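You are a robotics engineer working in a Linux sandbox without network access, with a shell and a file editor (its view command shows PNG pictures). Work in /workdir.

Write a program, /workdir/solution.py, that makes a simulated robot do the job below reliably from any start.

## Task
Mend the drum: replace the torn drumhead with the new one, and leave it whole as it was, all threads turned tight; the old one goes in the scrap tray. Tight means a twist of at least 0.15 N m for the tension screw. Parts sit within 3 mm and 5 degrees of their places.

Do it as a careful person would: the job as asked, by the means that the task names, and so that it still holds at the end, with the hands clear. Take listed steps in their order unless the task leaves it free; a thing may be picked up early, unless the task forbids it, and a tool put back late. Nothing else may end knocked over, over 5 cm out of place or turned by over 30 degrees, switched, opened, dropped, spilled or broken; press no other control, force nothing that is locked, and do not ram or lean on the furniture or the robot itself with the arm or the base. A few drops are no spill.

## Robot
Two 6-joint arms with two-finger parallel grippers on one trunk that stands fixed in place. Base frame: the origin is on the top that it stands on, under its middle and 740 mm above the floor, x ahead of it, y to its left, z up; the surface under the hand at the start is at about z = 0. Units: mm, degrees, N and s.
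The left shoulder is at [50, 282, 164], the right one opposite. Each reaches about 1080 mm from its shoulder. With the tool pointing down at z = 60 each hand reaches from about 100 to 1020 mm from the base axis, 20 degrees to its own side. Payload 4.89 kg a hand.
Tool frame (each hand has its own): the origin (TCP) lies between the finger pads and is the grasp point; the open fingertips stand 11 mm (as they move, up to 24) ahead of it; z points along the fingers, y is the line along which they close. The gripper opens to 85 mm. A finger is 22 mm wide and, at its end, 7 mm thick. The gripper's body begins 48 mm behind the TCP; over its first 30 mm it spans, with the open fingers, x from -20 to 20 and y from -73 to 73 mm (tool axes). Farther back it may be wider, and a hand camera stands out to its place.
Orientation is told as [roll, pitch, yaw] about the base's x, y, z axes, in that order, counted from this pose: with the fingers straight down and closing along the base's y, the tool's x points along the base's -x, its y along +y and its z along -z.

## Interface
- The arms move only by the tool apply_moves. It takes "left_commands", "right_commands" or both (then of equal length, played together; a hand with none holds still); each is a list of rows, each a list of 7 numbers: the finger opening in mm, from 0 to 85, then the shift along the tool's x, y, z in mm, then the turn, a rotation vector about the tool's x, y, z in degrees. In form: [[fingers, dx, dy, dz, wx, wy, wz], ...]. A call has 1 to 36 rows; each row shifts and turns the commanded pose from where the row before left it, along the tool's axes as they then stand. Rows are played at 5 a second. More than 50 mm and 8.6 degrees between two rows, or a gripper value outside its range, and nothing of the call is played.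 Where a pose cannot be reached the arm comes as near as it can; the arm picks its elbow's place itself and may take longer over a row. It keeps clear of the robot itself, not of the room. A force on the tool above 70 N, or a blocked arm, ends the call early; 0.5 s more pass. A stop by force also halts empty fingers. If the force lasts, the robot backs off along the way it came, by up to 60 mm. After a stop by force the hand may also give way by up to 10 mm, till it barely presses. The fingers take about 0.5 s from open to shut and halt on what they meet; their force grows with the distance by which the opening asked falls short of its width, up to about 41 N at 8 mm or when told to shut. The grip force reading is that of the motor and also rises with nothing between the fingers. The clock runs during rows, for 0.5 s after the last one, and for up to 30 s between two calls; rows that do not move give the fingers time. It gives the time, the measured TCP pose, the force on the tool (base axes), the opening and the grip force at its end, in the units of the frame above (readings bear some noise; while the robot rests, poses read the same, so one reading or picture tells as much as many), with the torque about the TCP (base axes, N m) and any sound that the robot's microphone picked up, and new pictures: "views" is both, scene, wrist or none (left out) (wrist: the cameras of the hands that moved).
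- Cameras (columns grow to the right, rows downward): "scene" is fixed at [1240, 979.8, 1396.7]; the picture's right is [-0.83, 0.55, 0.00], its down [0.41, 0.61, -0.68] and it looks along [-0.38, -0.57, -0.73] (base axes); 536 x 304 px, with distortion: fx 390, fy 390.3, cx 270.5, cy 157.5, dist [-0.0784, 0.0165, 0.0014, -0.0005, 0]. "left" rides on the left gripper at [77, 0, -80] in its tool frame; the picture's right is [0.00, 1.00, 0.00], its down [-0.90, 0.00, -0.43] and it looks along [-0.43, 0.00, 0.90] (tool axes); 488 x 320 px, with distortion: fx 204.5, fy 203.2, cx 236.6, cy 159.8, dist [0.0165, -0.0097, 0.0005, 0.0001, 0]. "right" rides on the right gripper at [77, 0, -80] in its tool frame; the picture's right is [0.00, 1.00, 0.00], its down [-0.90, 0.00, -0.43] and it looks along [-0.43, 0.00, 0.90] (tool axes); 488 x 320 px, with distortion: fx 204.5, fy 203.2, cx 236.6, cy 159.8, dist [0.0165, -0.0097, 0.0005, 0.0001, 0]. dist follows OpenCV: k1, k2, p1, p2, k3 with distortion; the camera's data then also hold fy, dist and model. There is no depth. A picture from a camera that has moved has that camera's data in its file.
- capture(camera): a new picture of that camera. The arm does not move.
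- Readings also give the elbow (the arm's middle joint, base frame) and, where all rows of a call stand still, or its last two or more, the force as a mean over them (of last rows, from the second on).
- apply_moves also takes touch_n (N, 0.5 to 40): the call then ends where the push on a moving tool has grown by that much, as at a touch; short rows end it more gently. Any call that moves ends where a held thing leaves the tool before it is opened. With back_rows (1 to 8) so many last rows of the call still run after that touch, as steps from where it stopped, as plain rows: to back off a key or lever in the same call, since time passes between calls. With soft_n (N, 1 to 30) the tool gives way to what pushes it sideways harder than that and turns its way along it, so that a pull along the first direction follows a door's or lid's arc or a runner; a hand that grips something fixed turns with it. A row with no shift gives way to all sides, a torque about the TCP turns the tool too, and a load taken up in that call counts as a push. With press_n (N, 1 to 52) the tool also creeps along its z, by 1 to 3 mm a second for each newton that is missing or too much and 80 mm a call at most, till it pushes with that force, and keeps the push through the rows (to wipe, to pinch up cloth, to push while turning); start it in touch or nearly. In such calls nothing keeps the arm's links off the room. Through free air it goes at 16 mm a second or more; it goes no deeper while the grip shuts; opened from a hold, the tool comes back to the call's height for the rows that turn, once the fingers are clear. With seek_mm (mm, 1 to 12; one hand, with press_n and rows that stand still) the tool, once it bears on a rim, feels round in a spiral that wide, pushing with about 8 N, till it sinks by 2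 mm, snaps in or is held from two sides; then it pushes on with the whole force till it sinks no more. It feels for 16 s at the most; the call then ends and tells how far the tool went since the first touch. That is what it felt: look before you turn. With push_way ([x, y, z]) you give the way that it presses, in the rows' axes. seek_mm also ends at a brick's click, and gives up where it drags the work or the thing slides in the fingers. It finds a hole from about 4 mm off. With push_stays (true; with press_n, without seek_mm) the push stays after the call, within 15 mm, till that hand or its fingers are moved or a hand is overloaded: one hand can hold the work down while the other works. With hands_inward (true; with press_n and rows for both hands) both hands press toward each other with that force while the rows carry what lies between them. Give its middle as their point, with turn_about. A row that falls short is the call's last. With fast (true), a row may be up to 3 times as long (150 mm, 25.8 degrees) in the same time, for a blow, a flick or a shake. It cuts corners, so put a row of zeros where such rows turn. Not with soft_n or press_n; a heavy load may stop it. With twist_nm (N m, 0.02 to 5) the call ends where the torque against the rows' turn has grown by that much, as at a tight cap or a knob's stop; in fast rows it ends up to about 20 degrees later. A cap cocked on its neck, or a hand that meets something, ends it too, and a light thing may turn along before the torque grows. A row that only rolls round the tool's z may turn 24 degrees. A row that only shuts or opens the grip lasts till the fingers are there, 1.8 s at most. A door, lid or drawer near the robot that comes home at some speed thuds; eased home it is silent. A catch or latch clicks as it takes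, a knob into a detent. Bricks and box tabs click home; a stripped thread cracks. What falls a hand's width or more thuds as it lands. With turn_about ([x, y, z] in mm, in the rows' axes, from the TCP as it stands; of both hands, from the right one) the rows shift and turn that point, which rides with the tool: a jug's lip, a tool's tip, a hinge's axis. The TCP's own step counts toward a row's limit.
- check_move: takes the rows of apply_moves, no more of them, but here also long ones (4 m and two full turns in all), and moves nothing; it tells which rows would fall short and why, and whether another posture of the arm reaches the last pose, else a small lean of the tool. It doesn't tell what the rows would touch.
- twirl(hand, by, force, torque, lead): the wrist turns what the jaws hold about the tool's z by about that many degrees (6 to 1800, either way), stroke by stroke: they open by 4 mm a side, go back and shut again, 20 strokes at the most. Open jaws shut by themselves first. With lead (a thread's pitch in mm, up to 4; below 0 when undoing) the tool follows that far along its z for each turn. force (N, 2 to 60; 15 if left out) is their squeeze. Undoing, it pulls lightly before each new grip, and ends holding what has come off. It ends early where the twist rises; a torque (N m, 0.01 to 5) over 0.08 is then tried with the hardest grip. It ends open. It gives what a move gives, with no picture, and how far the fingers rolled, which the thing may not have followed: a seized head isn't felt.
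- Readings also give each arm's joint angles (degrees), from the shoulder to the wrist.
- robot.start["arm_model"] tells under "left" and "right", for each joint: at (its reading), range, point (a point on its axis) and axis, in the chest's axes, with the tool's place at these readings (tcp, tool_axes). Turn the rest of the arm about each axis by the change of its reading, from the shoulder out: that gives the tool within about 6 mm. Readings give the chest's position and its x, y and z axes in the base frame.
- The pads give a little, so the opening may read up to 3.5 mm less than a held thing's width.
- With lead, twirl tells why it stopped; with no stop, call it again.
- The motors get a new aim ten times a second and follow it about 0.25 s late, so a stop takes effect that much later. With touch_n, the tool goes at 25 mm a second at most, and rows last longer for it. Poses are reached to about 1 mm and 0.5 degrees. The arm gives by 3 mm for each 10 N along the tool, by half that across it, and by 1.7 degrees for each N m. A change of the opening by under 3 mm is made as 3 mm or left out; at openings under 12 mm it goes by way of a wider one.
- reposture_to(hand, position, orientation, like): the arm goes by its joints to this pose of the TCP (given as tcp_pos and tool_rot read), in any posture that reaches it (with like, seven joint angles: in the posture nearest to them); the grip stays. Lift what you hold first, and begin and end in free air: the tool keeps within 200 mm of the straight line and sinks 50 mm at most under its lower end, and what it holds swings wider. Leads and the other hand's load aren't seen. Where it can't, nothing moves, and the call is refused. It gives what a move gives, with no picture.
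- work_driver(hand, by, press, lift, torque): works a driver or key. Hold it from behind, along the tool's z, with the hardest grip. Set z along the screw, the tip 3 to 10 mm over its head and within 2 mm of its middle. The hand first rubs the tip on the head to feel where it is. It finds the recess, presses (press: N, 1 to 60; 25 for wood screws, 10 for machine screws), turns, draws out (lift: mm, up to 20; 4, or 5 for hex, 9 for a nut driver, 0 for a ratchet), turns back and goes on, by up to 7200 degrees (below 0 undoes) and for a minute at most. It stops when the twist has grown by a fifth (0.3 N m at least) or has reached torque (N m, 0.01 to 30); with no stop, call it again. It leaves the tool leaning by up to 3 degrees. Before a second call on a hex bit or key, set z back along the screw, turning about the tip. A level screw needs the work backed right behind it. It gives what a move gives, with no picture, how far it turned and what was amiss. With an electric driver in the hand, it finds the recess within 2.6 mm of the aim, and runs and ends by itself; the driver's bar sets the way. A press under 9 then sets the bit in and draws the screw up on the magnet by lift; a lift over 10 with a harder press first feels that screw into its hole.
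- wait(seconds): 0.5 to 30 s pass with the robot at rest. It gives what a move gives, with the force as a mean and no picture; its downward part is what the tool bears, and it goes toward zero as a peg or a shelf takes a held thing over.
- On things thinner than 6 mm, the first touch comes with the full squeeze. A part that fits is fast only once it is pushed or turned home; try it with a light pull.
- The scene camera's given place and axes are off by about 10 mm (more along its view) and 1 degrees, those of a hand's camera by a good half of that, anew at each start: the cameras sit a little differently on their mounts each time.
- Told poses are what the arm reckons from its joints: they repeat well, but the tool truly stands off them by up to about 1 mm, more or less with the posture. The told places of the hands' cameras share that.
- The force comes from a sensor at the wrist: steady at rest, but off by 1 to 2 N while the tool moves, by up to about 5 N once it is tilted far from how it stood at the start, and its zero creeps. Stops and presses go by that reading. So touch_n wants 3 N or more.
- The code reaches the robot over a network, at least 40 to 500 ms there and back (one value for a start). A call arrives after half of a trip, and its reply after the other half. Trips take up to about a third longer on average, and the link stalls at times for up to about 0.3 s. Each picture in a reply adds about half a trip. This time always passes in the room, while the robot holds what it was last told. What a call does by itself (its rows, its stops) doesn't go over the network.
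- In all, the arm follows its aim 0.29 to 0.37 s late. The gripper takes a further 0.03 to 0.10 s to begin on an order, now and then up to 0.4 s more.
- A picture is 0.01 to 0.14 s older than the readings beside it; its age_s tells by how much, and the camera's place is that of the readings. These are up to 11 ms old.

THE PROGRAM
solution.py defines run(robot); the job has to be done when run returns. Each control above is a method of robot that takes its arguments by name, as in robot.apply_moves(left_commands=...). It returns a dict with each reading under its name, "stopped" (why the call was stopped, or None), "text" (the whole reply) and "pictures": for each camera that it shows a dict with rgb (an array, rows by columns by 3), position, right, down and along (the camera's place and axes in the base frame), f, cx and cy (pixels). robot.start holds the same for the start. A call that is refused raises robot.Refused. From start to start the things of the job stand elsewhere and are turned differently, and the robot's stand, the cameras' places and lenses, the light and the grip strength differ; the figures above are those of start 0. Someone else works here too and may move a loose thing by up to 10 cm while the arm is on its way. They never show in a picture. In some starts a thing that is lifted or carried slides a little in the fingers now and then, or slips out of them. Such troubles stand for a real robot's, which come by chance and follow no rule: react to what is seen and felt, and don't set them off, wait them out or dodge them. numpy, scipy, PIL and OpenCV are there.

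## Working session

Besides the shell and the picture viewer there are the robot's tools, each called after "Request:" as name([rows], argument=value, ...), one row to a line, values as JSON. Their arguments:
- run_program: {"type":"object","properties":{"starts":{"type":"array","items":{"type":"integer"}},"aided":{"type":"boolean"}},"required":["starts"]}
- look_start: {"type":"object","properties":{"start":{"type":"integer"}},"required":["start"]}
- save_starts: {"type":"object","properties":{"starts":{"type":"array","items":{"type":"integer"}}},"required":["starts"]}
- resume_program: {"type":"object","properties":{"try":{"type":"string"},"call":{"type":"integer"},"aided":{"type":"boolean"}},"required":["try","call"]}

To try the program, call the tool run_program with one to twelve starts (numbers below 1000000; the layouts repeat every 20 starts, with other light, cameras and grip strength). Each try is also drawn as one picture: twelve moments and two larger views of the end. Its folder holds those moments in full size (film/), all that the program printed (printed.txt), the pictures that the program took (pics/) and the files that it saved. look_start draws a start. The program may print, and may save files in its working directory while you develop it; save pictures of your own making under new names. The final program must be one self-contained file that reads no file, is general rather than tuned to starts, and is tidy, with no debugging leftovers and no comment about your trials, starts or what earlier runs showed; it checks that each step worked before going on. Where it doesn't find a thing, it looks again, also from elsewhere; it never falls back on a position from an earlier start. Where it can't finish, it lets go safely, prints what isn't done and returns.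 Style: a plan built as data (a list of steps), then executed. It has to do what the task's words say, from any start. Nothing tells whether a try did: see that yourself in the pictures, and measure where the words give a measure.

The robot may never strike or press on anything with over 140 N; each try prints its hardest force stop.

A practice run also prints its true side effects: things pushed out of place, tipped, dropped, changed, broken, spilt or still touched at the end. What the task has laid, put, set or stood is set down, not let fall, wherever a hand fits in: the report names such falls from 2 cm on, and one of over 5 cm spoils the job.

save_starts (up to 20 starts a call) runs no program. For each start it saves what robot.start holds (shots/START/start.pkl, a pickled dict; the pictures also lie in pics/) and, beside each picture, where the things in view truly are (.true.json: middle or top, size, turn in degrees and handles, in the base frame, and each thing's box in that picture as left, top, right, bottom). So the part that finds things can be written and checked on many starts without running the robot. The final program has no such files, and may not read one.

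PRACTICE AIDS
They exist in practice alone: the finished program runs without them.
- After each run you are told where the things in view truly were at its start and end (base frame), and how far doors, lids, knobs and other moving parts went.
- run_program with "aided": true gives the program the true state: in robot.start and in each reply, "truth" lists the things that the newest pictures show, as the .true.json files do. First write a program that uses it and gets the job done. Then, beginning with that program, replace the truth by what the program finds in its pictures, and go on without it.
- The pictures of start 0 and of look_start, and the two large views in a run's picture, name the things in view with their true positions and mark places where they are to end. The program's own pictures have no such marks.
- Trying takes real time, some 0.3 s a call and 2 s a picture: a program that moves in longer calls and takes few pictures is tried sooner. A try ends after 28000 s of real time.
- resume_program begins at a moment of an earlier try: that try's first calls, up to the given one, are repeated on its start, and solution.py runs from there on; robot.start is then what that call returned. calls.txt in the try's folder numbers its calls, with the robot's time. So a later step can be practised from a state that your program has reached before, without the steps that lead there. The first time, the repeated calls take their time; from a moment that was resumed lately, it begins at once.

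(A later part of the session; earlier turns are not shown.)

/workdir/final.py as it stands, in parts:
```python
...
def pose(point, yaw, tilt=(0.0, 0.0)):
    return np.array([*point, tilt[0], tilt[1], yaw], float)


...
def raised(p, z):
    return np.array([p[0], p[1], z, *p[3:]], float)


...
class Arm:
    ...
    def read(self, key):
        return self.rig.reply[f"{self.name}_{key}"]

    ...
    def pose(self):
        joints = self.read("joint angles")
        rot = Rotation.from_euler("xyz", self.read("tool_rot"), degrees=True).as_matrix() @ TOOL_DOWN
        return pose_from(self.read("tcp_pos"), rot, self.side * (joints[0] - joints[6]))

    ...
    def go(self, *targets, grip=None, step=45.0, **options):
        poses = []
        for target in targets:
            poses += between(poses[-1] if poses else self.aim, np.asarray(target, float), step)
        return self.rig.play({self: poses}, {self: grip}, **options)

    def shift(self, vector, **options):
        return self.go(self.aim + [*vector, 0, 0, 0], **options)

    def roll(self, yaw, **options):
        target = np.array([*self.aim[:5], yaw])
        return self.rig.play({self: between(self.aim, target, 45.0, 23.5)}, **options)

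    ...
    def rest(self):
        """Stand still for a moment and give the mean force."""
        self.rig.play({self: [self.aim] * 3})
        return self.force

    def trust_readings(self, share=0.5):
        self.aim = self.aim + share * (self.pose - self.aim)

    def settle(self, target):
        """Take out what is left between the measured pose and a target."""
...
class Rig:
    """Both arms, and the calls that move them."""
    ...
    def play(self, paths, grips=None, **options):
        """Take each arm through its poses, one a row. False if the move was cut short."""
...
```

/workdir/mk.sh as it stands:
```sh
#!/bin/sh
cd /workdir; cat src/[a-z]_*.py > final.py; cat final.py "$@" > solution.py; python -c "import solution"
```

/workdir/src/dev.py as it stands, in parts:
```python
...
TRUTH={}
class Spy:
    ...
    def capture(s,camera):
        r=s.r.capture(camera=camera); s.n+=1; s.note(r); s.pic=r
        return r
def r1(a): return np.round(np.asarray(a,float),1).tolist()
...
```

```bash
cd /workdir && cat > lg.py <<'EOF'
import sys,re,glob
"""lg.py RUN 'step text' [from to] [-v only views/fits]"""
L=open(glob.glob(f'runs/{sys.argv[1]}/log.txt')[0]).read().split('\n')
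a=[x for x in sys.argv[2:] if not x.startswith('--')]
if a and a[0]:
    i=[k for k,l in enumerate(L) if l.startswith('== STEP') and a[0] in l][0]; j=([k for k,l in enumerate(L) if l.startswith('== STEP') and k>i]+[len(L)])[0]; L=L[i:j]
if '--v' in sys.argv: L=[l for l in L if ' t=' not in l or '!!' in l]
if '--m' in sys.argv: L=[l for l in L if ' view ' not in l]
for l in L[int(a[1]) if len(a)>1 else 0:int(a[2]) if len(a)>2 else None]:
    l=re.sub(r"[\[\],'(){}]",'',l); l=re.sub(r'(\d)\.0\b',r'\1',l); l=l.replace('the torque grew by the amount asked','TWIST').replace('stopped in row','row').replace(' hand:','')
    l=re.sub(r' T (\S+) (\S+) ',' T ',l) if '--t' not in sys.argv else l
    print(l[:int(230 if ' view ' in l else 170)])
EOF
python lg.py 018_start0 'put in screw 1' 0 24; python lg.py 018_start0 'put in screw 3' 0 24;  python lg.py 018_start0 'hoop back' ; python lg.py 018_start0 'seat the' --m
```

```text
== STEP put in screw 1 call 312 
#313 t=719.2 l 460.7 30.5 229.2 0.2 0.4 -99.3 F 0.1 -0.7 0.9 T 0.01 o 24.8 0.2 
#314 view v0314l drum 575 -74 50 91 0 new 576 -73 92 104 0 hoop 576 -72 102 89 0 crew 443 70 41 -56 0 crew 537 55 41 -54 1 crew 395 78 41 -54 1 crew 490 62 41 -63 2 tor 466 288 14 100 0 tand 466 66 23 81 0 tray 468 286 14 83 0
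   fit 150 0.73 1 466.4 66.6 -9.2 was 466.9 65.9 -9.6
#315 t=721.2 l 393.6 77.4 229.2 0.1 -0.2 -99.2 F -0.7 -1.4 1 T -0.01 o 37.9 0 
#316 t=727.8 l 394 78.1 84.2 -0.1 0 -99.2 F -0.4 -0.9 1.3 T 0.01 o 37.9 0.1 touch_n: 5
#317 t=728.7 l 394.5 78.6 83.1 -0.1 0 -99.2 F -0.3 -0.7 1.4 T 0.01 o 37.9 0 
#318 t=729.7 l 394.6 77.3 84.2 -0.1 0 -99.2 F -0.4 -0.6 1.2 T 0.01 o 37.9 0.1 
#319 t=730.6 l 395.3 78.3 84 -0.1 0 -99.2 F 0 -0.4 1.1 T 0 o 37.9 0.1 
#320 t=731.9 l 395 78.6 84 -0.1 0 -99.2 F -0.42 -0.49 1.38 T 0 o 24 40.6 
#321 t=733.6 l 394.7 78.3 129 0 -0.1 -99.2 F -0.1 -0.4 -0.2 T 0 o 24 40.5 
#322 t=736.2 l 570.3 -104.1 283.3 0.1 0.1 -99.2 F -0.8 -0.8 0.2 T 0 o 24 41 
#323 view v0323l drum 575 -74 50 91 0 new 576 -73 92 104 0 hoop 576 -72 102 89 0 crew 442 70 41 -56 1 crew 537 55 41 -54 2 crew 571 -104 241 -54 2 crew 490 63 41 -63 2 tor 466 288 14 100 0 tand 466 66 23 81 0
   fit 150 0.72 1 575.9 -72.3 -45.8 was 575.6 -72 -45.8
#324 t=743.2 l 643.5 -140.8 231.2 0 0 125.7 F -0.4 -0.1 1.2 T 0 o 24 41.2 
#325 t=745.8 l 643.5 -140.9 184.9 0 -0.1 125.6 F 0.2 -0.3 1.4 T 0 o 24 40.4 touch_n: 5
#326 t=746.7 l 642.9 -141.6 185 0 -0.1 125.6 F -0.6 -1 1.3 T 0 o 24 40.9 
#327 t=748 l 642.8 -141.7 184.9 0 -0.1 125.6 F -0.14 -0.48 1.33 T 0 o 24 40.7 
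#328 t=749 l 642.8 -141.7 184.9 0 -0.1 125.6 F -0.15 -0.46 1.35 T 0 o 24 40.7 
#329 t=751.8 l 643.6 -142.1 141.8 -0.1 0.2 125.6 F 3.1 -4 1.3 T 0.01 o 24 40.8 touch_n: 4 row 2 left TOUCH
#330 t=756.1 l 643.4 -142.3 141 0.1 0.3 165.6 F 2.6 -5.2 0.9 T 0.02 o 24 40.4 twist_nm: 0.1
#331 t=757.1 l 643.1 -142.2 141.3 0.1 0.4 165.6 F 2.7 -3 -1.4 T -0.04 o 24 40.7 
#332 t=758.4 l 642.9 -142.3 141.3 0.1 0.4 165.5 F 2.53 -3.12 -1.51 T -0.03 o 24 40.2 
#333 t=759.5 l 643.2 -142.2 141.1 0.1 0.4 165.6 F 3.6 -5.1 0.4 T 0 o 24 41 
== STEP put in screw 3 call 358 
#359 t=823.2 l 459.6 31.6 228.1 0.1 -0.2 -99 F -0.2 -0.5 0.7 T -0.02 o 38.4 0 
#360 view v0360l drum 575 -74 50 91 0 new 576 -74 92 104 0 hoop 576 -73 102 89 0 crew 442 70 41 -56 1 crew 537 55 41 -54 2 crew 643 -142 95 49 0 crew 490 63 41 -63 2 tor 466 288 14 100 0 tand 466 66 23 81 0 tray 468 286 14 83 0
   fit 150 0.7 1 466.6 66.3 -9.3 was 466.4 66.6 -9.2
#361 t=824.8 l 441.7 69.9 229 0.1 -0.3 -99.2 F 0.3 -1.1 1.4 T 0.01 o 38.4 0 
#362 t=831.4 l 442.1 71.2 84.1 0.2 0.3 -99.2 F -0.7 -0.7 1 T 0.01 o 38.4 0 touch_n: 5
#363 t=832.3 l 442.3 69.8 84 0 -0.1 -99.7 F -0.3 -0.5 0.5 T 0.02 o 38.4 0.1 
#364 t=833.2 l 441.6 70.4 83.7 0 -0.1 -99.1 F -0.5 -0.8 1 T 0 o 38.4 0.1 
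#365 t=834.5 l 441.7 70.3 83.9 0 -0.1 -99.1 F 0.3 -0.82 1.11 T 0 o 24.4 41.7 
#366 t=836.3 l 441.5 70.3 128.5 0 -0.1 -99.1 F -0.4 0.1 0.3 T -0.01 o 24.4 41 
#367 t=838.8 l 570.7 -103 305.3 -0.1 0.1 -99.1 F 0.2 -0.5 0.4 T 0 o 24.4 40.6 
#368 view v0368l drum 575 -74 50 91 0 new 576 -74 92 104 0 hoop 576 -73 102 89 0 crew 572 -103 263 -55 1 crew 537 55 41 -54 1 crew 643 -142 95 49 0 crew 489 63 41 -62 2 tor 466 288 14 100 0 tand 466 66 23 81 0
   fit 150 0.76 1 576.1 -73.2 -46.1 was 575.9 -72.3 -45.8
#369 t=845.9 l 510.1 -4 229.8 0.1 0 129.3 F 0 -0.6 0.9 T 0 o 24.4 41 
#370 t=848.4 l 509.9 -4.2 185.1 0 0 129.2 F -0.2 -0.3 0.7 T 0.01 o 24.4 40.9 touch_n: 5
#371 t=849.8 l 509.7 -4.1 185.1 0.1 0 129.2 F -0.1 -0.29 0.82 T 0.02 o 24.4 41.1 
#372 t=850.7 l 509.8 -4.1 185.1 0.1 0 129.2 F -0.12 -0.27 0.84 T 0.01 o 24.4 40.9 
#373 t=853.2 l 509.4 -4.3 147.6 0.2 0 129.2 F -1.1 -2 1.2 T 0 o 24.4 41.2 touch_n: 4 row 2 left TOUCH
#374 t=854.1 l 509.3 -3.6 149.7 0 -0.1 129.2 F -0.4 -1.1 0.3 T -0.01 o 24.4 40.2 
#375 t=855.5 l 509.4 -3.8 149.7 0.1 0 129.2 F -0.37 -0.92 0.22 T -0.01 o 24.4 40.8 
#376 t=856.4 l 509.3 -4 152.6 0.1 0 129.2 F -0.3 -0.4 0.7 T -0.01 o 24.4 40.2 
#377 t=857.3 l 512.3 -3.5 152.4 0.1 0 129.2 F 0.2 -0.5 0 T -0.01 o 24.4 41.2 
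#378 t=858.5 l 511.9 -3.5 148.4 0.1 0 129.2 F -0.2 -0.3 1.2 T 0 o 24.4 40.7 touch_n: 4 row 1 left TOUCH
#379 t=859.5 l 511.7 -3.4 151.1 0.1 0 129.2 F 0.1 -0.8 0.3 T -0.01 o 24.4 40.5 
== STEP put the hoop back call 293 
#294 t=672.3 r 340.8 -288.3 400.4 0.4 0.1 0.1 F 0.9 0 0 T 0.01 o 22.3 0 
#295 t=676.5 l 610.8 -73.5 267.2 0.1 0 0.1 F -0.5 -0.6 0.3 T 0 o 22.1 0.1 
#296 view v0296l drum 575 -74 50 91 0 new 576 -73 92 104 0 hoop 229 270 10 91 0 crew 443 70 41 -56 0 crew 537 55 41 -54 1 crew 395 78 41 -54 1 crew 490 62 41 -63 2 tor 466 288 14 100 0 tand 466 66 23 81 0
   fit 150 0.7 1 575.3 -73.3 -45.1 was 577.2 -74.1 -44.9
#297 t=680.4 l 255 270.7 228.9 -0.1 -0.2 0.1 F -0.5 -0.2 1 T 0.01 o 22.1 0 
#298 view v0298l drum 575 -74 50 91 0 new 576 -73 92 104 0 hoop 229 270 10 91 0 crew 443 70 41 -56 0 crew 537 55 41 -54 1 crew 395 78 41 -54 1 crew 490 62 41 -63 2 tor 466 288 14 100 0 tray 468 286 14 83 0 tand 466 66 23 81 0
   fit 150 0.7 1 229.6 271 -44.6 was 229 271.2 -44.3
#299 t=684.1 l 311.9 271.9 230.6 0.3 0.1 90.6 F -0.6 -0.4 1 T 0 o 24.8 0.1 
#300 t=692.8 l 311.9 272.6 35.5 0.1 -0.2 90.5 F -0.9 -0.8 1.3 T 0.01 o 24.8 0.1 touch_n: 5
#301 t=693.7 l 311.7 271.6 35.8 0 -0.3 90.5 F -0.6 -0.7 1.2 T 0.02 o 24.8 0.1 
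#302 t=695 l 312.1 271.1 35.6 -0.2 -0.1 90.1 F -0.68 -0.39 1.78 T 0.02 o 4.8 38.9 
#303 t=697.8 l 312.1 271.2 65.5 -0.2 0 90.1 F -0.2 -0.9 -1.2 T 0 o 4.8 38.7 
#304 t=701.6 l 656 -75.7 229.8 -0.2 0 90.1 F -0.8 -0.7 -0.6 T 0.01 o 4.8 38.5 
#305 t=705.5 l 656.9 -74.7 149.7 -0.1 -0.2 89.6 F -0.3 -1 -0.5 T 0.01 o 4.8 38.7 touch_n: 5
#306 t=706.5 l 657.3 -73 149.3 0 0.2 89.6 F -0.1 -0.6 -0.9 T 0.01 o 4.8 38.9 
#307 view v0307l drum 575 -74 50 91 0 new 576 -73 92 104 0 hoop 576 -72 121 89 2 crew 443 70 41 -56 0 crew 537 55 41 -54 1 crew 395 78 41 -54 1 crew 490 62 41 -63 2 tor 466 288 14 100 0 tand 466 66 23 81 0 tray 468 286 14 83 0
#308 t=707.6 l 657.4 -73 149.4 0 0.2 89.6 F -0.2 -0.7 -1.05 T 0.01 o 4.8 38.4 
#309 t=709.5 l 657.9 -73.2 128.4 0.1 0.2 89.6 F -0.7 -1 -0.8 T 0 o 4.8 39.1 touch_n: 4 row 1 left TOUCH
#310 t=710.9 l 657.1 -72.4 128.3 0.1 0.2 89.6 F -0.68 -0.88 1.01 T 0.01 o 24.8 0.1 
#311 t=713 l 574.1 -40.9 284.6 0 0.3 89.6 F -0.2 -1 0.7 T 0 o 24.8 0 
#312 view v0312l drum 575 -74 50 91 0 new 576 -73 92 104 0 hoop 576 -72 102 89 0 crew 443 70 41 -56 0 crew 537 55 41 -54 1 crew 395 78 41 -54 1 crew 490 62 41 -63 2 tor 466 288 14 100 0 tand 466 66 23 81 0 tray 468 286 14 83 0
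   fit 150 0.71 1 575.6 -72 -45.8 was 575.3 -73.3 -45.1
== STEP seat the new head call 257 
#258 t=606.5 l 338.7 328.3 399.1 0.1 -0.3 0 F -0.5 -0.3 1.2 T -0.01 o 22.1 0.1 
#259 t=609.4 r 610.4 -74.1 263.1 -0.4 0.2 0.2 F 0.3 -0.4 0.2 T 0.03 o 22.3 0.1 
   fit 150 0.69 1 576.8 -74.7 -42.8 was 576.4 -74.6 -43
#261 t=612.1 r 480.8 -313.1 228.9 0 0.1 0.2 F 0.2 0.2 0.5 T 0.02 o 22.3 0 
   fit 150 0.79 1 447.4 -312 0 was 449.2 -312.5 0
   clasp 190 210 10 10 -180 10 0 -180
#263 t=617.7 r 549.5 -290.9 229.6 -10 0.3 10.1 F -0.6 -0.1 0.1 T 0.02 o 22.3 0.1 
#264 t=621.8 l 343.7 -329 230.8 -10 -10 11.8 F -0.1 -0.2 1.1 T 0.03 o 22.1 0 
#265 t=630 l 344.2 -328.9 46.7 -10.2 -9.9 11.8 F -0.3 -0.9 1.7 T 0.04 o 22.1 0.1 touch_n: 5
#265 t=630 r 549.4 -291.2 52.7 -9.9 0.3 10 F 0.3 -0.1 0.3 T 0.02 o 22.3 0.1 touch_n: 5
#266 t=630.9 l 342.7 -327.8 45.2 -10.2 -9.9 11.8 F -0.3 -0.5 1.5 T 0.03 o 22.1 0.1 
#267 t=631.8 l 342.7 -327.9 46.6 -10.2 -9.9 11.8 F -0.1 -0.6 1.3 T 0.04 o 22.1 0.1 
#268 t=632.7 l 342.6 -327.9 45.6 -10.2 -9.9 11.8 F 0.3 -1 1.2 T 0.04 o 22.1 0 
#269 t=633.7 r 548.6 -290.8 52.6 -10.3 -0.1 10 F 0.5 -0.3 0.5 T 0 o 22.3 0.2 
#270 t=635 l 342.6 -327.9 45.6 -10.2 -9.9 11.8 F 0.01 -0.92 1.31 T 0.05 o 22.1 0.1 
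#270 t=635 r 548.6 -290.8 52.6 -10.3 -0.1 10 F 0.35 -0.18 0.25 T 0 o 22.3 0 
#271 t=636.7 l 351.5 -326.7 45.6 -10.2 -9.8 11.8 F -3.5 -1.3 1.9 T -0.01 o 22.1 0.6 
#271 t=636.7 r 540.3 -292.6 52.9 -10.3 -0.3 10 F 3.5 0.4 0.1 T 0.01 o 22.3 0 
#272 t=638.1 l 351.5 -326.7 45.6 -10.2 -9.8 11.8 F -3.64 -1.19 1.78 T -0.01 o 22.1 0.2 
#272 t=638.1 r 540.3 -292.6 52.9 -10.3 -0.3 10 F 3.54 0.57 0.07 T 0.01 o 22.3 0 
#273 t=639 l 351.5 -326.8 45.7 -10.2 -9.8 11.7 F -5.2 -1.4 2.3 T -0.02 o 22.1 0.3 
#273 t=639 r 540.1 -292.7 52.6 -10.3 -0.4 10 F 4.8 0.7 0.3 T 0.02 o 22.3 0 
#274 t=640.4 l 351.5 -326.8 45.7 -10.2 -9.8 11.7 F -4.97 -1.25 2.23 T -0.03 o 22.1 0.5 
#274 t=640.4 r 540.1 -292.7 52.5 -10.3 -0.4 10 F 4.78 0.87 0.3 T 0.02 o 22.3 0.2 
#275 t=641.3 l 351.4 -327.1 45.5 -10.2 -9.6 11.6 F -8.4 -2.3 1.5 T -0.06 o 22.1 0.8 
#275 t=641.3 r 539.5 -292.6 53.5 -10.3 -0.5 10 F 8 1.8 0.1 T 0.03 o 22.1 0.1 
#276 t=642.6 l 351.4 -327.1 45.5 -10.2 -9.6 11.6 F -8.05 -2.1 1.34 T -0.07 o 22.1 0.4 
#276 t=642.6 r 539.5 -292.6 53.5 -10.2 -0.6 10 F 7.93 1.86 0.02 T 0.04 o 22.1 0.1 
#277 t=646 l 350.8 -326.5 149.1 -10.2 -9.5 11.5 F -10.1 -2.9 0.1 T -0.11 o 22.1 0.7 
#277 t=646 r 538.9 -292.8 156.6 -10 -0.8 10.1 F 9.7 2.1 -0.2 T 0.04 o 22.3 0 
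#278 t=647.3 l 351.1 -327 149.3 -10.2 -9.4 11.5 F -10.25 -2.74 0.62 T -0.12 o 22.1 0.2 
#278 t=647.3 r 538.8 -292.8 157.6 -10 -0.9 10.2 F 10.18 1.98 0.09 T 0.07 o 22.3 0 
#279 t=650.7 l 491.8 -121.4 149.2 -10.5 -9.2 31.3 F -8.9 -6.1 0.6 T -0.06 o 22.1 0.4 
#279 t=650.7 r 656.4 -25.1 158.6 -10.3 -0.6 30.1 F 8.3 4.7 0.5 T 0.07 o 22.3 0 
#280 t=651.9 l 491.8 -121.8 121.7 -10.3 -9.2 31.4 F -8.2 -5.7 1.4 T -0.07 o 22.1 1 
#280 t=651.9 r 656.2 -25 130.3 -10.3 -0.6 30.1 F 7.4 4.6 1 T 0.09 o 22.3 0.4 
   fit 10 0.98 0.42 577.5 -75.8 0 was 576.8 -74.7 0
#282 t=653 l 491.4 -120.9 121.4 -10.3 -9.2 31.3 F -8.7 -6.6 1 T -0.07 o 22.1 0.4 
#282 t=653 r 655.8 -24 130.3 -10.3 -0.7 30.1 F 8.5 5.1 0.6 T 0.09 o 22.3 0.3 
   fit 10 0.98 0.42 577 -74.5 0 was 576.8 -74.7 0
#284 t=654.5 l 491.4 -120.8 121.5 -10.3 -9.2 31.3 F -8.73 -6.32 0.87 T -0.07 o 22.1 0.1 
#284 t=654.5 r 655.8 -23.9 130.3 -10.3 -0.7 30.1 F 8.48 5.27 0.73 T 0.09 o 22.3 0.5 
#285 t=656.2 l 491.4 -120.9 107.2 -10.3 -9.2 31.4 F -7.5 -5.8 0.6 T -0.05 o 22.1 0.3 
#285 t=656.2 r 655.8 -23.8 116.1 -10.3 -0.6 30.1 F 7.7 4.7 0.6 T 0.11 o 22.3 0.2 
#286 t=657.5 l 491.3 -120.9 107.1 -10.3 -9.2 31.4 F -7.3 -6.14 0.6 T -0.04 o 22.1 0.1 
#286 t=657.5 r 655.8 -23.8 116 -10.3 -0.6 30.1 F 7.59 4.74 0.62 T 0.11 o 22.3 0.4 
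#287 t=659 l 491.2 -120.4 97.7 -10.4 -9.3 31.4 F -7.7 -5.6 3.4 T -0.06 o 22.1 0.9 
#287 t=659 r 655.9 -24.1 105.3 -10.3 -0.6 30.1 F 6.9 4.3 0.5 T 0.07 o 22.3 0 
#288 t=660.4 l 491.2 -120.4 97.7 -10.4 -9.3 31.4 F -7.98 -5.61 3.65 T -0.05 o 22.1 0.4 
#288 t=660.4 r 655.9 -24.1 105.3 -10.3 -0.6 30.1 F 6.83 4.31 0.73 T 0.07 o 22.3 0.7 
#289 t=662.1 l 486.9 -122.9 96.5 -10.3 -9.7 31.7 F 0.3 -2 1.5 T 0.07 o 22.1 0 
#289 t=662.1 r 660.1 -21.3 103.6 -10.3 -0.2 30 F -0.3 -0.6 0 T 0.01 o 22.3 0 
#290 t=664.2 l 487.3 -121.9 230.2 -10.3 -9.7 31.7 F -0.4 -0.9 1 T 0.03 o 22.1 0 
#290 t=664.2 r 659.4 -20.5 230.4 -10.3 -0.2 30 F -0.1 0.2 -0.3 T -0.01 o 22.3 0 
#291 t=667.6 l 338.9 326.5 399.6 -0.1 -0.1 0.1 F -0.1 -1 0.7 T 0.01 o 22.1 0.1 
#292 t=669.1 r 606.3 -58.4 266.4 -0.1 -0.5 30 F 0.2 0.1 0 T 0.02 o 22.3 0.1 
   fit 150 0.81 0.96 577.2 -74.1 -44.9 was 576.8 -74.7 -42.8
```

```bash
cd /workdir && python lg.py 018_start0 'put in screw 3' 24 62 --m | cut -c1-130; python lg.py 018_start1 'put in screw 1' 10 34 | cut -c1-150
```

```text
#382 t=862.7 l 511.3 -2.1 153.6 0.1 0 129.2 F 0.1 -1.5 0.3 T 0 o 24.4 40.7 
#383 t=863.9 l 511.3 -1.9 148.2 0.1 0 129.2 F -0.3 -1.2 1.7 T 0 o 24.4 41 touch_n: 4 row 1 left TOUCH
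#384 t=864.9 l 510.8 -2.1 150.3 0.1 -0.1 129.2 F -0.6 -1.1 0.5 T 0 o 24.4 41.2 
#385 t=866.2 l 510.9 -2.1 150.4 0.1 0 129.2 F -0.71 -0.91 0.99 T 0 o 24.4 40.9 
#386 t=867.1 l 510.9 -2.1 153.3 0.1 0 129.2 F -0.5 -1.1 0.3 T -0.01 o 24.4 41.1 
#387 t=868.1 l 508.3 -2.7 153.2 0 0.1 129.2 F 1 -1.1 0.1 T 0 o 24.4 40.9 
#388 t=869.4 l 508.3 -2.8 148.1 0.1 0.3 129.2 F -0.3 -0.8 1 T 0.01 o 24.4 40.4 touch_n: 4 row 1 left TOUCH
#389 t=870.3 l 508.4 -2.4 150.2 -0.2 0.2 129.1 F 1.9 -3.1 -0.5 T 0 o 24.4 40.1 
#390 t=871.6 l 508.5 -2.3 150.3 -0.2 0.2 129.1 F 2.08 -3.42 -0.63 T 0 o 24.4 40.8 
#391 t=872.6 l 508.5 -2.4 152.9 -0.2 -0.1 129.2 F 0.5 -1.6 -0.5 T -0.01 o 24.4 40.8 
#392 t=873.5 l 506.6 -3.8 153 -0.3 0.1 129.2 F 1.5 -1.9 0.3 T 0 o 24.4 41 
#393 t=874.8 l 507 -3.8 147.6 -0.1 0.1 129.1 F 0.1 -2.3 1.3 T 0 o 24.4 40.9 touch_n: 4 row 1 left TOUCH
#394 t=875.7 l 506.9 -3.7 149.6 -0.2 -0.1 129.2 F 0 -1.1 0.2 T -0.02 o 24.4 41.3 
#395 t=877 l 506.9 -3.7 149.9 -0.2 -0.1 129.2 F -0.35 -1.17 0.38 T -0.02 o 24.4 40.5 
#396 t=877.9 l 507 -3.8 152.3 -0.2 -0.2 129.2 F 0.1 -0.4 0.2 T -0.02 o 24.4 40.5 
#397 t=878.9 l 508.7 -5 152.3 -0.2 -0.2 129.2 F -0.8 -0.6 0.4 T -0.01 o 24.4 40.9 
#398 t=880.2 l 508.5 -5.4 145.3 -0.3 -0.2 129.1 F -0.7 -0.5 0.6 T 0 o 24 40.5 touch_n: 4 row 1 left TOUCH
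#399 t=881.1 l 508.4 -5.3 149 -0.2 -0.2 129.2 F -0.4 -1.1 0.4 T -0.02 o 24 40.8 
#400 t=882.4 l 508.4 -5.3 148.9 -0.2 -0.2 129.2 F -0.58 -1.11 0.23 T -0.01 o 24 40.3 
#401 t=883.4 l 508.4 -5.5 151.9 -0.2 -0.2 129.2 F -0.2 -1.1 0.4 T -0.01 o 24 40.7 
#402 t=884.3 l 510.2 -5.3 151.8 -0.1 -0.5 129.1 F -2.9 1.2 1 T -0.01 o 24 40.5 
#403 t=885.6 l 510 -5.2 144.8 -0.2 -0.1 129.2 F -0.3 -0.7 -0.1 T 0 o 24 40.7 touch_n: 4 row 1 left TOUCH
#404 t=889.5 l 510.2 -5 144.8 -0.5 -0.3 169.1 F -3.7 2.7 4 T -0.01 o 24 40.9 twist_nm: 0.1
#405 t=890.4 l 509.9 -5.8 145.9 -0.2 0.1 169.2 F -1.4 -0.2 0 T -0.01 o 24 40.9 
#406 t=891.8 l 509.9 -5.7 146 -0.2 0.1 169.3 F -0.77 -0.47 0.21 T 0 o 24 41.3 
!! TROUBLE Troublethe thread has not taken
#407 t=893.5 l 510.2 -6 230.5 -0.2 0.1 169.3 F -0.2 -0.2 0.3 T -0.02 o 24 40.9 
#408 t=894.4 r 341.3 -288.2 401.3 0.1 0.2 0.1 F 0.66 0.2 -0.01 T 0.01 o 22.3 0 
#409 t=895.9 l 545.5 -67.4 306.7 0.1 -0.1 169.3 F -0.6 -0.5 0 T 0 o 24 40.6 
   fit 150 0.64 1 575.5 -72.1 -46.3 was 576.1 -73.2 -46.1
#411 t=904.4 l 514.8 -11.3 240.3 0 0.2 89 F 0.1 -0.4 0.9 T 0.02 o 24 40.9 
#412 t=906.1 l 509.9 -2.9 230.3 0.2 0 129.3 F -0.5 -0.5 1.3 T 0.01 o 24 41.3 
#413 t=908.7 l 509.6 -3 185.3 0.1 0.1 129.2 F -0.3 -0.3 0.3 T 0.01 o 24 40.9 touch_n: 5
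#414 t=909.6 l 509.6 -2.8 183.9 0.2 0.1 129.2 F -0.1 -0.5 0.3 T 0.02 o 24 40.4 
#415 t=911 l 509.6 -2.8 183.9 0.2 0.1 129.2 F -0.46 -0.45 0.52 T 0.01 o 24 40.5 
#416 t=911.9 l 509.6 -2.8 183.9 0.1 0.1 129.2 F -0.48 -0.44 0.55 T 0.01 o 24 40.6 
#417 t=914.6 l 509.3 -2.9 142.4 -0.1 0 129.2 F -1.4 -0.5 0.4 T 0 o 24 41.2 touch_n: 4 row 2 left TOUCH
#418 t=918.6 l 508.4 -1.6 142.1 -0.2 -0.3 169.1 F -4 2.3 1.8 T 0.01 o 24.4 41.1 twist_nm: 0.1
#443 view v0443r drum 570 -149 50 101 0 new 570 -149 92 90 0 hoop 570 -149 102 103 0 crew 522 53 41 -10 2 crew 611 89 41 2 2 crew 582 -181 241 -55 2 c
   fit 150 0.8 1 570.8 -147.8 -32.6 was 569.7 -149.2 -32.5
#444 t=871.1 r 652.3 -198.9 229.2 0.1 0 168.3 F -0.4 0.3 0.8 T 0.02 o 24.5 47.1 
#445 t=873.6 r 651.8 -199.1 183.9 0.1 0 168.2 F -0.3 0.3 0.3 T 0.02 o 24.5 47.1 touch_n: 5
#446 t=874.9 r 651.7 -199.1 183.9 0.1 0 168.2 F -0.17 0.19 0.24 T 0.03 o 24.5 47 
#447 t=875.8 r 651.7 -199.1 184 0.1 0 168.2 F -0.19 0.2 0.22 T 0.02 o 24.5 46.7 
#448 t=878.3 r 651.4 -199 144.9 0.2 0.2 168.2 F 0.1 -1.3 -0.7 T 0.01 o 24.5 47.1 touch_n: 4 row 2 right TOUCH
#449 t=881.8 r 651.3 -198.9 144.8 -0.1 0 -151.6 F 0.5 -0.1 0 T 0.02 o 24.5 47.2 twist_nm: 0.1
#450 t=882.7 r 651.3 -199 147.5 -0.1 -0.1 -152.1 F -0.1 -0.1 0.1 T 0 o 24.5 46.5 
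#451 t=884 r 651.3 -199.1 147.3 -0.1 -0.1 -152.1 F -0.09 0.1 0.1 T -0.01 o 24.5 46.9 
!! TROUBLE Troublethe thread has not taken
#452 t=884.9 l 339.3 327.5 400.5 0 0.1 0.2 F 0.09 -0.13 0.02 T -0.01 o 24.8 0 
#453 t=886.7 r 651.4 -199.2 230.8 -0.1 0 -152.1 F -0.1 0.2 0.2 T 0 o 24.5 46.7 
#454 t=888.2 r 541.8 -164 284.9 -0.1 -0.1 -152.1 F -0.3 0 0.1 T 0 o 24.5 46.8 
#455 view v0455r drum 570 -147 50 102 0 new 569 -147 92 89 0 hoop 570 -148 102 103 0 crew 522 53 41 -10 2 crew 611 89 41 2 2 crew 541 -164 242 -136 1 
   fit 150 0.77 1 570.3 -146 -32.2 was 570.8 -147.8 -32.6
#456 t=896.5 r 637.9 -193 235.8 0 -0.2 128.3 F -0.6 0.5 0.5 T 0 o 23.9 46.8 
#457 t=898.2 r 651.6 -197.8 228.5 -0.3 -0.1 168.6 F -0.4 0 0.1 T 0.02 o 23.9 46.5 
#458 t=900.7 r 651.3 -197.4 183.8 -0.1 0.3 168.5 F -0.2 0 0.4 T 0.01 o 23.9 47.2 touch_n: 5
#459 t=901.6 r 651.9 -196.8 184.7 0.2 -0.4 168.5 F -0.6 -0.1 0.3 T 0.01 o 23.9 46.2 
#460 t=902.4 r 651.7 -196.8 184.2 -0.1 0.3 168.5 F -0.7 -0.1 0.2 T 0 o 23.9 46.5 
#461 t=903.7 r 651.8 -196.7 184.1 -0.1 0.3 168.5 F -0.47 -0.2 0.26 T 0 o 23.9 46.6 
#462 t=904.6 r 651.8 -196.7 184.1 -0.1 0.3 168.5 F -0.46 -0.2 0.25 T 0 o 23.9 47.4 
#463 t=907.1 r 652.4 -198.5 146.3 -0.1 0.4 168.5 F 2 -1.4 -2 T 0.01 o 23.9 46.2 touch_n: 4 row 2 right TOUCH
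```

```bash
cd /workdir && python lg.py 018_start1 'take out screw 2' --m | tail -n +38 | head -32| cut -c1-130;  python lg.py 018_start1 'take out screw 2' --v | cut -c1-200; python lg.py 018_start8 '' --v | cut -c1-150 | grep -v " view v00[0-2]"
```

```text
#167 t=386.6 l 623.5 -68.7 142.7 0.2 0.1 129.7 F 0.3 -0.5 -0.4 T 0.01 o 24.5 46.9 
#168 t=387.5 l 623.5 -68.8 145.6 0.2 0.1 129.6 F 0.1 -0.4 -0.7 T -0.01 o 24.5 46.7 
#169 t=388.9 l 623.6 -68.8 145.4 0.2 0.1 129.6 F 0.02 -0.42 -0.47 T -0.01 o 24.5 46.9 
#170 t=391.4 l 623.6 -68.6 190.9 0.2 0.1 129.6 F -0.4 0.1 -1.2 T -0.02 o 24.5 47.4 touch_n: 5
#171 t=397.3 l 560.2 30.7 231.2 -0.2 -0.3 -67.8 F -0.1 -0.9 -0.3 T 0.01 o 23.9 47.3 
   fit 150 0.74 1 546.7 63.3 21.8 was 547.2 63.4 21.9
#173 t=399 l 567.9 72.3 229.4 0.2 0 -68.2 F 0.1 -0.5 -0.5 T -0.01 o 23.9 47 
#174 t=403.6 l 568.3 71.5 134 0.2 0 -68.2 F -0.9 -0.1 0.3 T 0 o 23.9 46.5 touch_n: 5
#175 t=404.9 l 568.3 71.5 134.2 0.2 0 -68.2 F -0.67 -0.05 0.2 T 0.01 o 23.9 46.5 
#176 t=405.8 l 568.3 71.5 134.1 0.2 0 -68.2 F -0.64 -0.08 0.23 T 0.01 o 23.9 46.6 
#177 t=408.6 l 568.2 71.9 87.9 0.2 0 -68.2 F 0.1 0.5 1.8 T 0.01 o 23.9 47.1 touch_n: 4 row 2 left TOUCH
#178 t=409.5 l 568.1 71.5 90.2 0.2 0 -68.2 F -0.6 -0.1 -0.1 T 0 o 23.9 46.5 
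#179 t=410.8 l 568.1 71.6 90.2 0.2 0 -68.2 F -0.57 0 -0.03 T 0 o 23.9 46.8 
#180 t=411.7 l 568 71.7 93.5 0.2 -0.1 -68.2 F -0.8 -0.1 -0.9 T -0.02 o 23.9 46.8 
#181 t=412.6 l 570.7 71.8 92.9 0.2 0 -68.2 F -0.9 0.1 -0.1 T -0.03 o 23.9 46.7 
#182 t=413.8 l 570 72 87.3 0.2 0 -68.2 F -0.9 0 1.1 T 0.01 o 23.9 47 touch_n: 4 row 1 left TOUCH
#183 t=414.7 l 570.3 71.9 90.5 0.3 -0.1 -68.2 F 0.4 0.7 -0.4 T 0 o 23.9 46.8 
#184 t=416 l 570.4 71.7 90.1 0.2 0 -68.2 F 0.43 0.42 -0.45 T -0.01 o 23.9 46.9 
#185 t=416.9 l 570.4 71.6 92.8 0.2 -0.1 -68.2 F -0.3 0.1 -0.7 T -0.01 o 23.9 47 
#186 t=417.8 l 569.6 73.2 92.3 0.2 0 -68.2 F 0.1 -0.4 -0.3 T 0 o 23.9 46.9 
#187 t=419 l 570 73.2 87.6 0.2 -0.1 -68.2 F -1.2 -0.2 1.4 T 0.03 o 23.9 46.2 touch_n: 4 row 1 left TOUCH
#188 t=419.9 l 569.8 73.1 90.3 0.2 0 -68.2 F -0.5 0.3 -0.3 T 0 o 23.9 47.2 
#189 t=421.2 l 569.8 73 90.3 0.2 0 -68.2 F -0.5 0.34 -0.22 T 0 o 23.9 47.2 
#190 t=422.1 l 570 73.1 92.1 0.2 0 -68.2 F -0.2 0.5 -0.3 T -0.04 o 23.9 47.3 
#191 t=423 l 566.9 74.3 92.3 0.3 0 -68.2 F 0.8 0.2 -0.4 T -0.01 o 23.9 47.1 
#192 t=424.2 l 567.2 74.1 87.8 0.2 0 -68.2 F 0.9 0.1 1.3 T 0.01 o 23.9 46.5 touch_n: 4 row 1 left TOUCH
#193 t=425.1 l 567.2 74.1 90.2 0.2 0 -68.2 F -0.1 0 0 T 0.01 o 23.9 47 
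#194 t=426.4 l 567.2 74.1 90.3 0.2 0 -68.2 F -0.11 -0.37 0 T 0.01 o 23.9 46.4 
#195 t=427.2 l 567.1 73.9 93.1 0.2 0 -68.2 F -0.1 -0.6 -0.2 T 0 o 23.9 47.1 
#196 t=428.1 l 566.1 72.6 93.3 0.4 0 -68.2 F 0.8 0.7 0 T 0 o 23.9 46.9 
#197 t=429.3 l 565.9 72.5 87.7 0.3 -0.1 -68.2 F 0.5 -0.3 1.2 T 0.01 o 23.9 46.8 touch_n: 4 row 1 left TOUCH
#198 t=430.2 l 566 72.5 90 0.2 0 -68.2 F 0 -0.3 0.1 T -0.01 o 23.9 46.8 
== STEP take out screw 2 call 130 
#132 view v0132l drum 569 -147 50 100 0 new 410 -320 40 90 0 hoop 569 -147 102 100 0 crew 526 55 41 -9 1 crew 514 -226 94 100 0 crew 482 37 41 -55 2 crew 624 -69 94 100 0 tor 570 -148 92 100 0 tand 54
   fit 150 0.74 1 568.2 -147.3 -35.3 was 570.2 -147.6 -34.9
#172 view v0172l drum 571 -149 50 102 0 new 410 -320 40 90 0 hoop 571 -148 102 102 0 crew 526 55 41 -9 1 crew 518 -229 94 102 0 crew 482 37 41 -55 2 crew 560 31 185 -23 0 tor 572 -149 92 102 0 tand 54
   fit 150 0.74 1 546.7 63.3 21.8 was 547.2 63.4 21.9
!! TROUBLE Troublethe screw does not find its hole
#264 view v0264l drum 571 -149 50 102 0 new 410 -320 40 90 0 hoop 571 -148 102 102 0 crew 526 52 41 -12 2 crew 518 -229 94 102 0 crew 481 35 41 -57 2 crew 559 31 184 -23 1 tor 572 -149 92 102 0 tand 5
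   fit 150 0.76 1 547 60.6 21 was 546.7 63.3 21.8
== STEP find the things call 0 
   calibrated 0.1 -2 -1.6 5.9 0.4 -0.2 -0.7 51
   calibrated 0.2 36.1 18.8 42.6 -0.3 5.8 1.9 40
== STEP bring the drum within reach call 24 drum: 585.9 -147.5 -1.9 new head: 410 -389.9 0 stand: 561.3 11.5 0.9 tray: 453.9 212.2 16.7 leaflet: 223.9
== STEP take out screw 1 call 24 
   fit 150 0.33 0.87 580.8 -116.4 3.7 was 585.9 -147.5 -1.9
   fit 150 0.59 0.86 582.6 -123.6 -2 was 585.9 -147.5 -1.9
#30 view v0030l drum 585 -147 50 133 0 new 409 -390 40 88 0 hoop 585 -147 102 133 0 crew 489 -144 94 133 0 crew 581 -243 94 133 0 crew 681 -151 94 133
   fit 150 0.39 0.72 579.2 -140.6 -13 was 582.6 -123.6 -2
#32 view v0032l drum 585 -147 50 133 0 new 409 -390 40 88 0 hoop 585 -147 102 133 0 crew 489 -144 94 133 0 crew 581 -243 94 133 0 crew 681 -151 94 133
   fit 150 0.51 0.89 582.9 -124.8 -1.7 was 582.6 -123.6 -2
!! TROUBLE Troublethe left hand met something on its way down
#39 view v0039l drum 585 -147 50 133 0 new 409 -390 40 88 0 hoop 585 -147 102 133 0 crew 489 -144 94 133 0 crew 581 -243 94 133 0 crew 681 -151 94 133
   fit 150 0.38 0.83 566.4 -133.4 8.7 was 582.9 -124.8 -1.7
#41 view v0041l drum 585 -147 50 133 0 new 409 -390 40 88 0 hoop 585 -147 102 133 0 crew 489 -144 94 133 0 crew 581 -243 94 133 0 crew 681 -151 94 133
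   fit 150 0.36 0.96 562.3 -140.7 -2.6 was 582.9 -124.8 -1.7
#43 view v0043l drum 585 -147 50 133 0 new 409 -390 40 88 0 hoop 585 -147 102 133 0 crew 489 -144 94 133 0 crew 581 -243 94 133 0 crew 681 -151 94 133
   fit 150 0.32 1 583.9 -155.4 9.6 was 582.9 -124.8 -1.7
#45 view v0045l drum 585 -147 50 133 0 new 409 -390 40 88 0 hoop 585 -147 102 133 0 crew 489 -144 94 133 0 crew 581 -243 94 133 0 crew 681 -151 94 133
   fit 150 0.38 1 563.4 -145.2 -0.7 was 582.9 -124.8 -1.7
#47 view v0047l drum 585 -147 50 133 0 new 409 -390 40 88 0 hoop 585 -147 102 133 0 crew 489 -144 94 133 0 crew 581 -243 94 133 0 crew 681 -151 94 133
   fit 150 0.37 0.86 619.4 -164.7 3.7 was 582.9 -124.8 -1.7
#49 view v0049l drum 585 -147 50 133 0 new 409 -390 40 88 0 hoop 585 -147 102 133 0 crew 489 -144 94 133 0 crew 581 -243 94 133 0 crew 681 -151 94 133
   fit 150 0.6 1 605.8 -133.7 -2.6 was 582.9 -124.8 -1.7
#51 view v0051l drum 585 -147 50 133 0 new 409 -390 40 88 0 hoop 585 -147 102 133 0 crew 489 -144 94 133 0 crew 581 -243 94 133 0 crew 681 -151 94 133
   fit 150 0.37 0.88 555.7 -136.7 -12.2 was 605.8 -133.7 -2.6
!! TROUBLE Troublethe drum was not found
#55 view v0055l drum 585 -147 50 133 0 new 409 -390 40 88 0 hoop 585 -147 102 133 0 crew 489 -144 94 133 0 crew 581 -243 94 133 0 crew 681 -151 94 133
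   fit 150 0.36 0.88 556.2 -138.5 -11.1 was 605.8 -133.7 -2.6
#57 view v0057l drum 585 -147 50 133 0 new 409 -390 40 88 0 hoop 585 -147 102 133 0 crew 489 -144 94 133 0 crew 581 -243 94 133 0 crew 681 -151 94 133
   fit 150 0.35 0.92 568.7 -131.1 1.7 was 605.8 -133.7 -2.6
#59 view v0059l drum 585 -147 50 133 0 new 409 -390 40 88 0 hoop 585 -147 102 133 0 crew 489 -144 94 133 0 crew 581 -243 94 133 0 crew 681 -151 94 133
   fit 150 0.35 0.91 578.6 -157.7 -11.5 was 605.8 -133.7 -2.6
#61 view v0061l drum 585 -147 50 133 0 new 409 -390 40 88 0 hoop 585 -147 102 133 0 crew 489 -144 94 133 0 crew 581 -243 94 133 0 crew 681 -151 94 133
   fit 150 0.33 1 565.1 -145.3 -10.7 was 605.8 -133.7 -2.6
#63 view v0063l drum 585 -147 50 133 0 new 409 -390 40 88 0 hoop 585 -147 102 133 0 crew 489 -144 94 133 0 crew 581 -243 94 133 0 crew 681 -151 94 133
   fit 150 0.41 0.76 602.3 -135.7 4 was 605.8 -133.7 -2.6
#65 view v0065l drum 585 -147 50 133 0 new 409 -390 40 88 0 hoop 585 -147 102 133 0 crew 489 -144 94 133 0 crew 581 -243 94 133 0 crew 681 -151 94 133
   fit 150 0.53 0.98 599.3 -166.6 -1.3 was 605.8 -133.7 -2.6
#67 view v0067l drum 585 -147 50 133 0 new 409 -390 40 88 0 hoop 585 -147 102 133 0 crew 489 -144 94 133 0 crew 581 -243 94 133 0 crew 681 -151 94 133
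   fit 150 0.35 0.88 576.3 -146.8 -10.7 was 599.3 -166.6 -1.3
!! TROUBLE Troublethe drum was not found
```

```bash
cd /workdir && cat > dev/e15.py <<'EOF'
def run(robot):
    global SPY
    S=SPY=Spy(robot); g=Rig(S); L,R=g.left,g.right; L.grip=0
    out=open('out.txt','w')
    def tr():
        S.capture('left'); return [(t['centre'],t['yaw'],t['tilt']) for n in('small drum','drum hoop') for t in TRUTH[n]]+[(t['centre'],t['tilt']) for t in TRUTH['tension screw'] if t['centre'][2]>90 and t['centre'][1]>-60]
    p0=L.aim.copy(); p0[:2]=[507.3,-6.0]
    for off in([0,0],[2,0],[0,2],[-2,0],[0,-2],[3.5,0],[-3.5,0],[0,3.5],[0,-3.5],[5,0],[0,-5]):
        t=raised(p0,182); t[:2]+=off
        L.trust_readings(1); L.go(t); L.settle(t); z0=L.rest()[2]
        L.go(raised(L.aim,138),touch_n=4); z1=L.pose[2]; log=[]
        for k in range(2):
            g.play({L:[L.aim]*2},press_n=8,seek_mm=5); L.aim=L.pose
            log.append((r1(L.pose[:3]),r1(L.force),[l for l in g.reply['text'].split('\n') if not l.startswith(('left_','right_','chest','time')) and 'joints allow' not in l and 'so far' not in l],g.reply['time_s']))
            if L.pose[2]<160: break
            L.go(raised(L.aim,138),touch_n=4)
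        a=tr(); L.shift([0,0,4]); pull=z0-L.rest()[2]; L.shift([0,0,-4])
        print(off,'touch',round(z1,1),log,'pull',round(pull,1),a,file=out,flush=True)
        y=L.aim[5]; L.roll(y+20); L.go(raised(L.aim,182),touch_n=4); 
        if L.pose[2]<175: print('stuck',L.pose,file=out,flush=True); break
        L.roll(y)
EOF
./mk.sh src/dev.py dev/e15.py; sed -n 368,373p runs/018_start0/calls.txt; python lg.py 018_start23 'lay the hoop' --v | cut -c1-60 | head; python lg.py 018_start1 'take out screw 2' 1 40 --m --t| cut -c1-140
```

```text
368 838.9 s capture
369 845.9 s apply_moves
370 848.4 s apply_moves
371 849.8 s apply_moves
372 850.7 s apply_moves
373 853.2 s apply_moves
== STEP lay the hoop aside call 219 
#221 view v0221l drum 467 -37 50 86 0 new 429 -341 40 72 0 h
!! TROUBLE Troublethere is no free place for the hoop
#225 view v0225l drum 467 -37 50 86 0 new 429 -341 40 72 0 h
!! TROUBLE Troublethere is no free place for the hoop
#229 view v0229l drum 467 -37 50 86 0 new 429 -341 40 72 0 h
!! TROUBLE Troublethere is no free place for the hoop

#131 t=307.8 l 581.6 -177.2 306.6 0.1 0 -67.8 F -0.2 0.2 0.3 T -0.06 -0.01 -0.02 o 38.3 0 
   fit 150 0.74 1 568.2 -147.3 -35.3 was 570.2 -147.6 -34.9
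#133 t=312.1 l 623.8 -69.3 229.8 0 -0.1 169.2 F -0.7 -0.6 0.9 T 0.08 -0.11 0.01 o 38.3 0 
#134 t=316.4 l 623.7 -69.7 141.4 0 -0.1 169.3 F 0.2 -0.1 0.6 T 0 0.02 0.01 o 38.3 0 touch_n: 5
#135 t=317.2 l 623.7 -69.7 141.7 0 0 169.3 F 0.4 -0.2 0.5 T 0.02 0.04 0.01 o 38.3 0.1 
#136 t=318.1 l 623.7 -68.3 141.6 0 0 169.3 F 0.5 -0.4 0.6 T 0.07 0.05 0 o 38.3 0.1 
#137 t=319 l 623 -68.9 141.6 0 0 169.3 F 0.6 0.2 0.8 T -0.03 0.07 0.03 o 38.3 0 
#138 t=320.3 l 623 -68.7 141.7 0 0 169.4 F 0.21 0.51 1.15 T 0.08 -0.01 0.01 o 24.5 46.7 
#139 t=324 l 623.9 -67.5 142.8 -0.1 -0.2 129.8 F 0.7 5.8 1.7 T 0.09 0.05 -0.05 o 24.5 46.4 
#140 t=325.7 l 624.1 -67.7 142.7 -0.1 -0.1 130 F -0.54 0.37 0.47 T -0.07 -0.1 -0.03 o 38 0.1 
#141 t=329.2 l 623 -68.9 142 -0.1 -0.1 169.4 F -0.5 0.1 0.9 T -0.02 -0.08 0.01 o 38 0 
#142 t=330.5 l 623.3 -68.2 142.3 -0.2 -0.1 169.4 F -1.7 2.07 0.49 T 0.06 -0.13 -0.01 o 24.8 46.6 
#143 t=333.9 l 624.4 -67.7 143.5 -0.2 -0.2 129.6 F 2.1 4.5 -1.4 T 0.06 -0.15 -0.02 o 24.8 47.1 
#144 t=335.7 l 624.6 -67.4 143.2 -0.1 -0.1 129.8 F -0.42 0.37 -0.2 T -0.01 -0.08 -0.01 o 38.3 0 
#145 t=336.6 l 622.7 -69.5 142.2 0.2 0.4 129.2 F -0.2 0.4 0.2 T -0.06 -0.05 -0.02 o 38.3 0 
#146 t=340 l 622.6 -69.8 142 0.1 0 169 F 0.1 0 0 T -0.01 -0.01 -0.03 o 38.3 0.1 
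#147 t=341.3 l 623.2 -68.9 142.2 -0.1 0.1 169 F 1.02 2.06 0.52 T 0.1 -0.02 -0.01 o 24.8 47.4 
#148 t=345 l 622.6 -69.3 143.1 0 -0.1 129.4 F -1.1 2.5 -0.3 T 0.08 0.06 -0.04 o 24.8 46.1 
#149 t=346.3 l 623 -69.9 143 -0.1 0.4 129 F -0.59 0.35 0.02 T -0.04 -0.08 0 o 38.3 0.1 
#150 t=349.8 l 622.9 -70.2 144.1 0.3 -0.1 169.3 F -0.4 0.4 0.2 T -0.07 -0.07 -0.01 o 38.3 0 
#151 t=351.1 l 622.8 -70.8 143.6 0.4 0 169.3 F -0.42 -1.4 1.34 T -0.05 -0.03 -0.01 o 24.5 46.9 
#152 t=354.6 l 622.6 -67.9 144.7 0.1 -0.2 129.3 F -0.6 4.6 1.2 T 0.19 0.02 -0.04 o 24.5 46.4 
#153 t=356.3 l 622.6 -67.9 144.7 0.1 -0.2 129.3 F 0.15 0.2 0.01 T -0.04 -0.01 -0.01 o 38 0.1 
#154 t=357.2 l 623.5 -70.3 142.4 0 0.3 129.3 F -0.6 0 0.3 T 0 -0.08 -0.02 o 38 0 
#155 t=360.6 l 623.6 -70.5 142 0.1 -0.1 169.5 F -0.2 0 0.2 T 0.01 -0.03 -0.01 o 38 0 
#156 t=361.9 l 623.9 -69.7 142.4 0 0 169.5 F 0.1 1.95 0.23 T 0.09 -0.17 0 o 24.8 46.5 
#157 t=365.4 l 624.2 -70.1 143.1 -0.1 0 129.6 F 2.3 2.2 -0.3 T 0.07 -0.03 -0.03 o 24.8 46.7 
#158 t=366.8 l 623.6 -70.8 144.1 -0.1 0 129.6 F 0.67 0.32 -0.58 T 0 0.09 -0.01 o 38 0 
#159 t=367.7 l 623.4 -69.5 142 -0.1 0 129.6 F -0.1 0 0.1 T -0.01 -0.02 0 o 38 0 
#160 t=371.2 l 623.3 -69.7 141.8 0.1 0 169.5 F -0.2 0 0.4 T -0.01 -0.03 0.02 o 38.3 0.1 
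#161 t=372.5 l 623.2 -69.6 141.9 0.1 0 169.5 F -0.58 0.34 0.87 T 0.02 -0.02 0.02 o 24.8 47.1 
#162 t=376.1 l 623.5 -68.7 142.9 0 0.1 129.9 F 1.9 2.1 -0.5 T 0.07 0.05 -0.02 o 24.8 46.7 
#163 t=377.4 l 623.7 -70 143.8 0 0.1 129.4 F 0.2 0.54 -0.63 T -0.03 -0.04 0 o 38.3 0.2 
#164 t=378.3 l 623.6 -68.6 141.8 0 0.1 129.4 F 0.2 -0.3 0.1 T 0.05 0.01 -0.01 o 38.3 0.1 
#165 t=381.8 l 623.6 -68.5 141.8 0.4 0.1 169.6 F -0.3 -0.1 0.5 T 0.01 -0.06 0 o 38.3 0 
#166 t=383.1 l 623.6 -68.8 141.9 0.5 0.1 169.6 F -0.71 -0.66 0.77 T 0.01 -0.13 -0.02 o 24.5 46.5 
#167 t=386.6 l 623.5 -68.7 142.7 0.2 0.1 129.7 F 0.3 -0.5 -0.4 T 0.07 0.02 0.01 o 24.5 46.9 
#168 t=387.5 l 623.5 -68.8 145.6 0.2 0.1 129.6 F 0.1 -0.4 -0.7 T 0.05 0 -0.01 o 24.5 46.7 
#169 t=388.9 l 623.6 -68.8 145.4 0.2 0.1 129.6 F 0.02 -0.42 -0.47 T 0.03 -0.04 -0.01 o 24.5 46.9 
```

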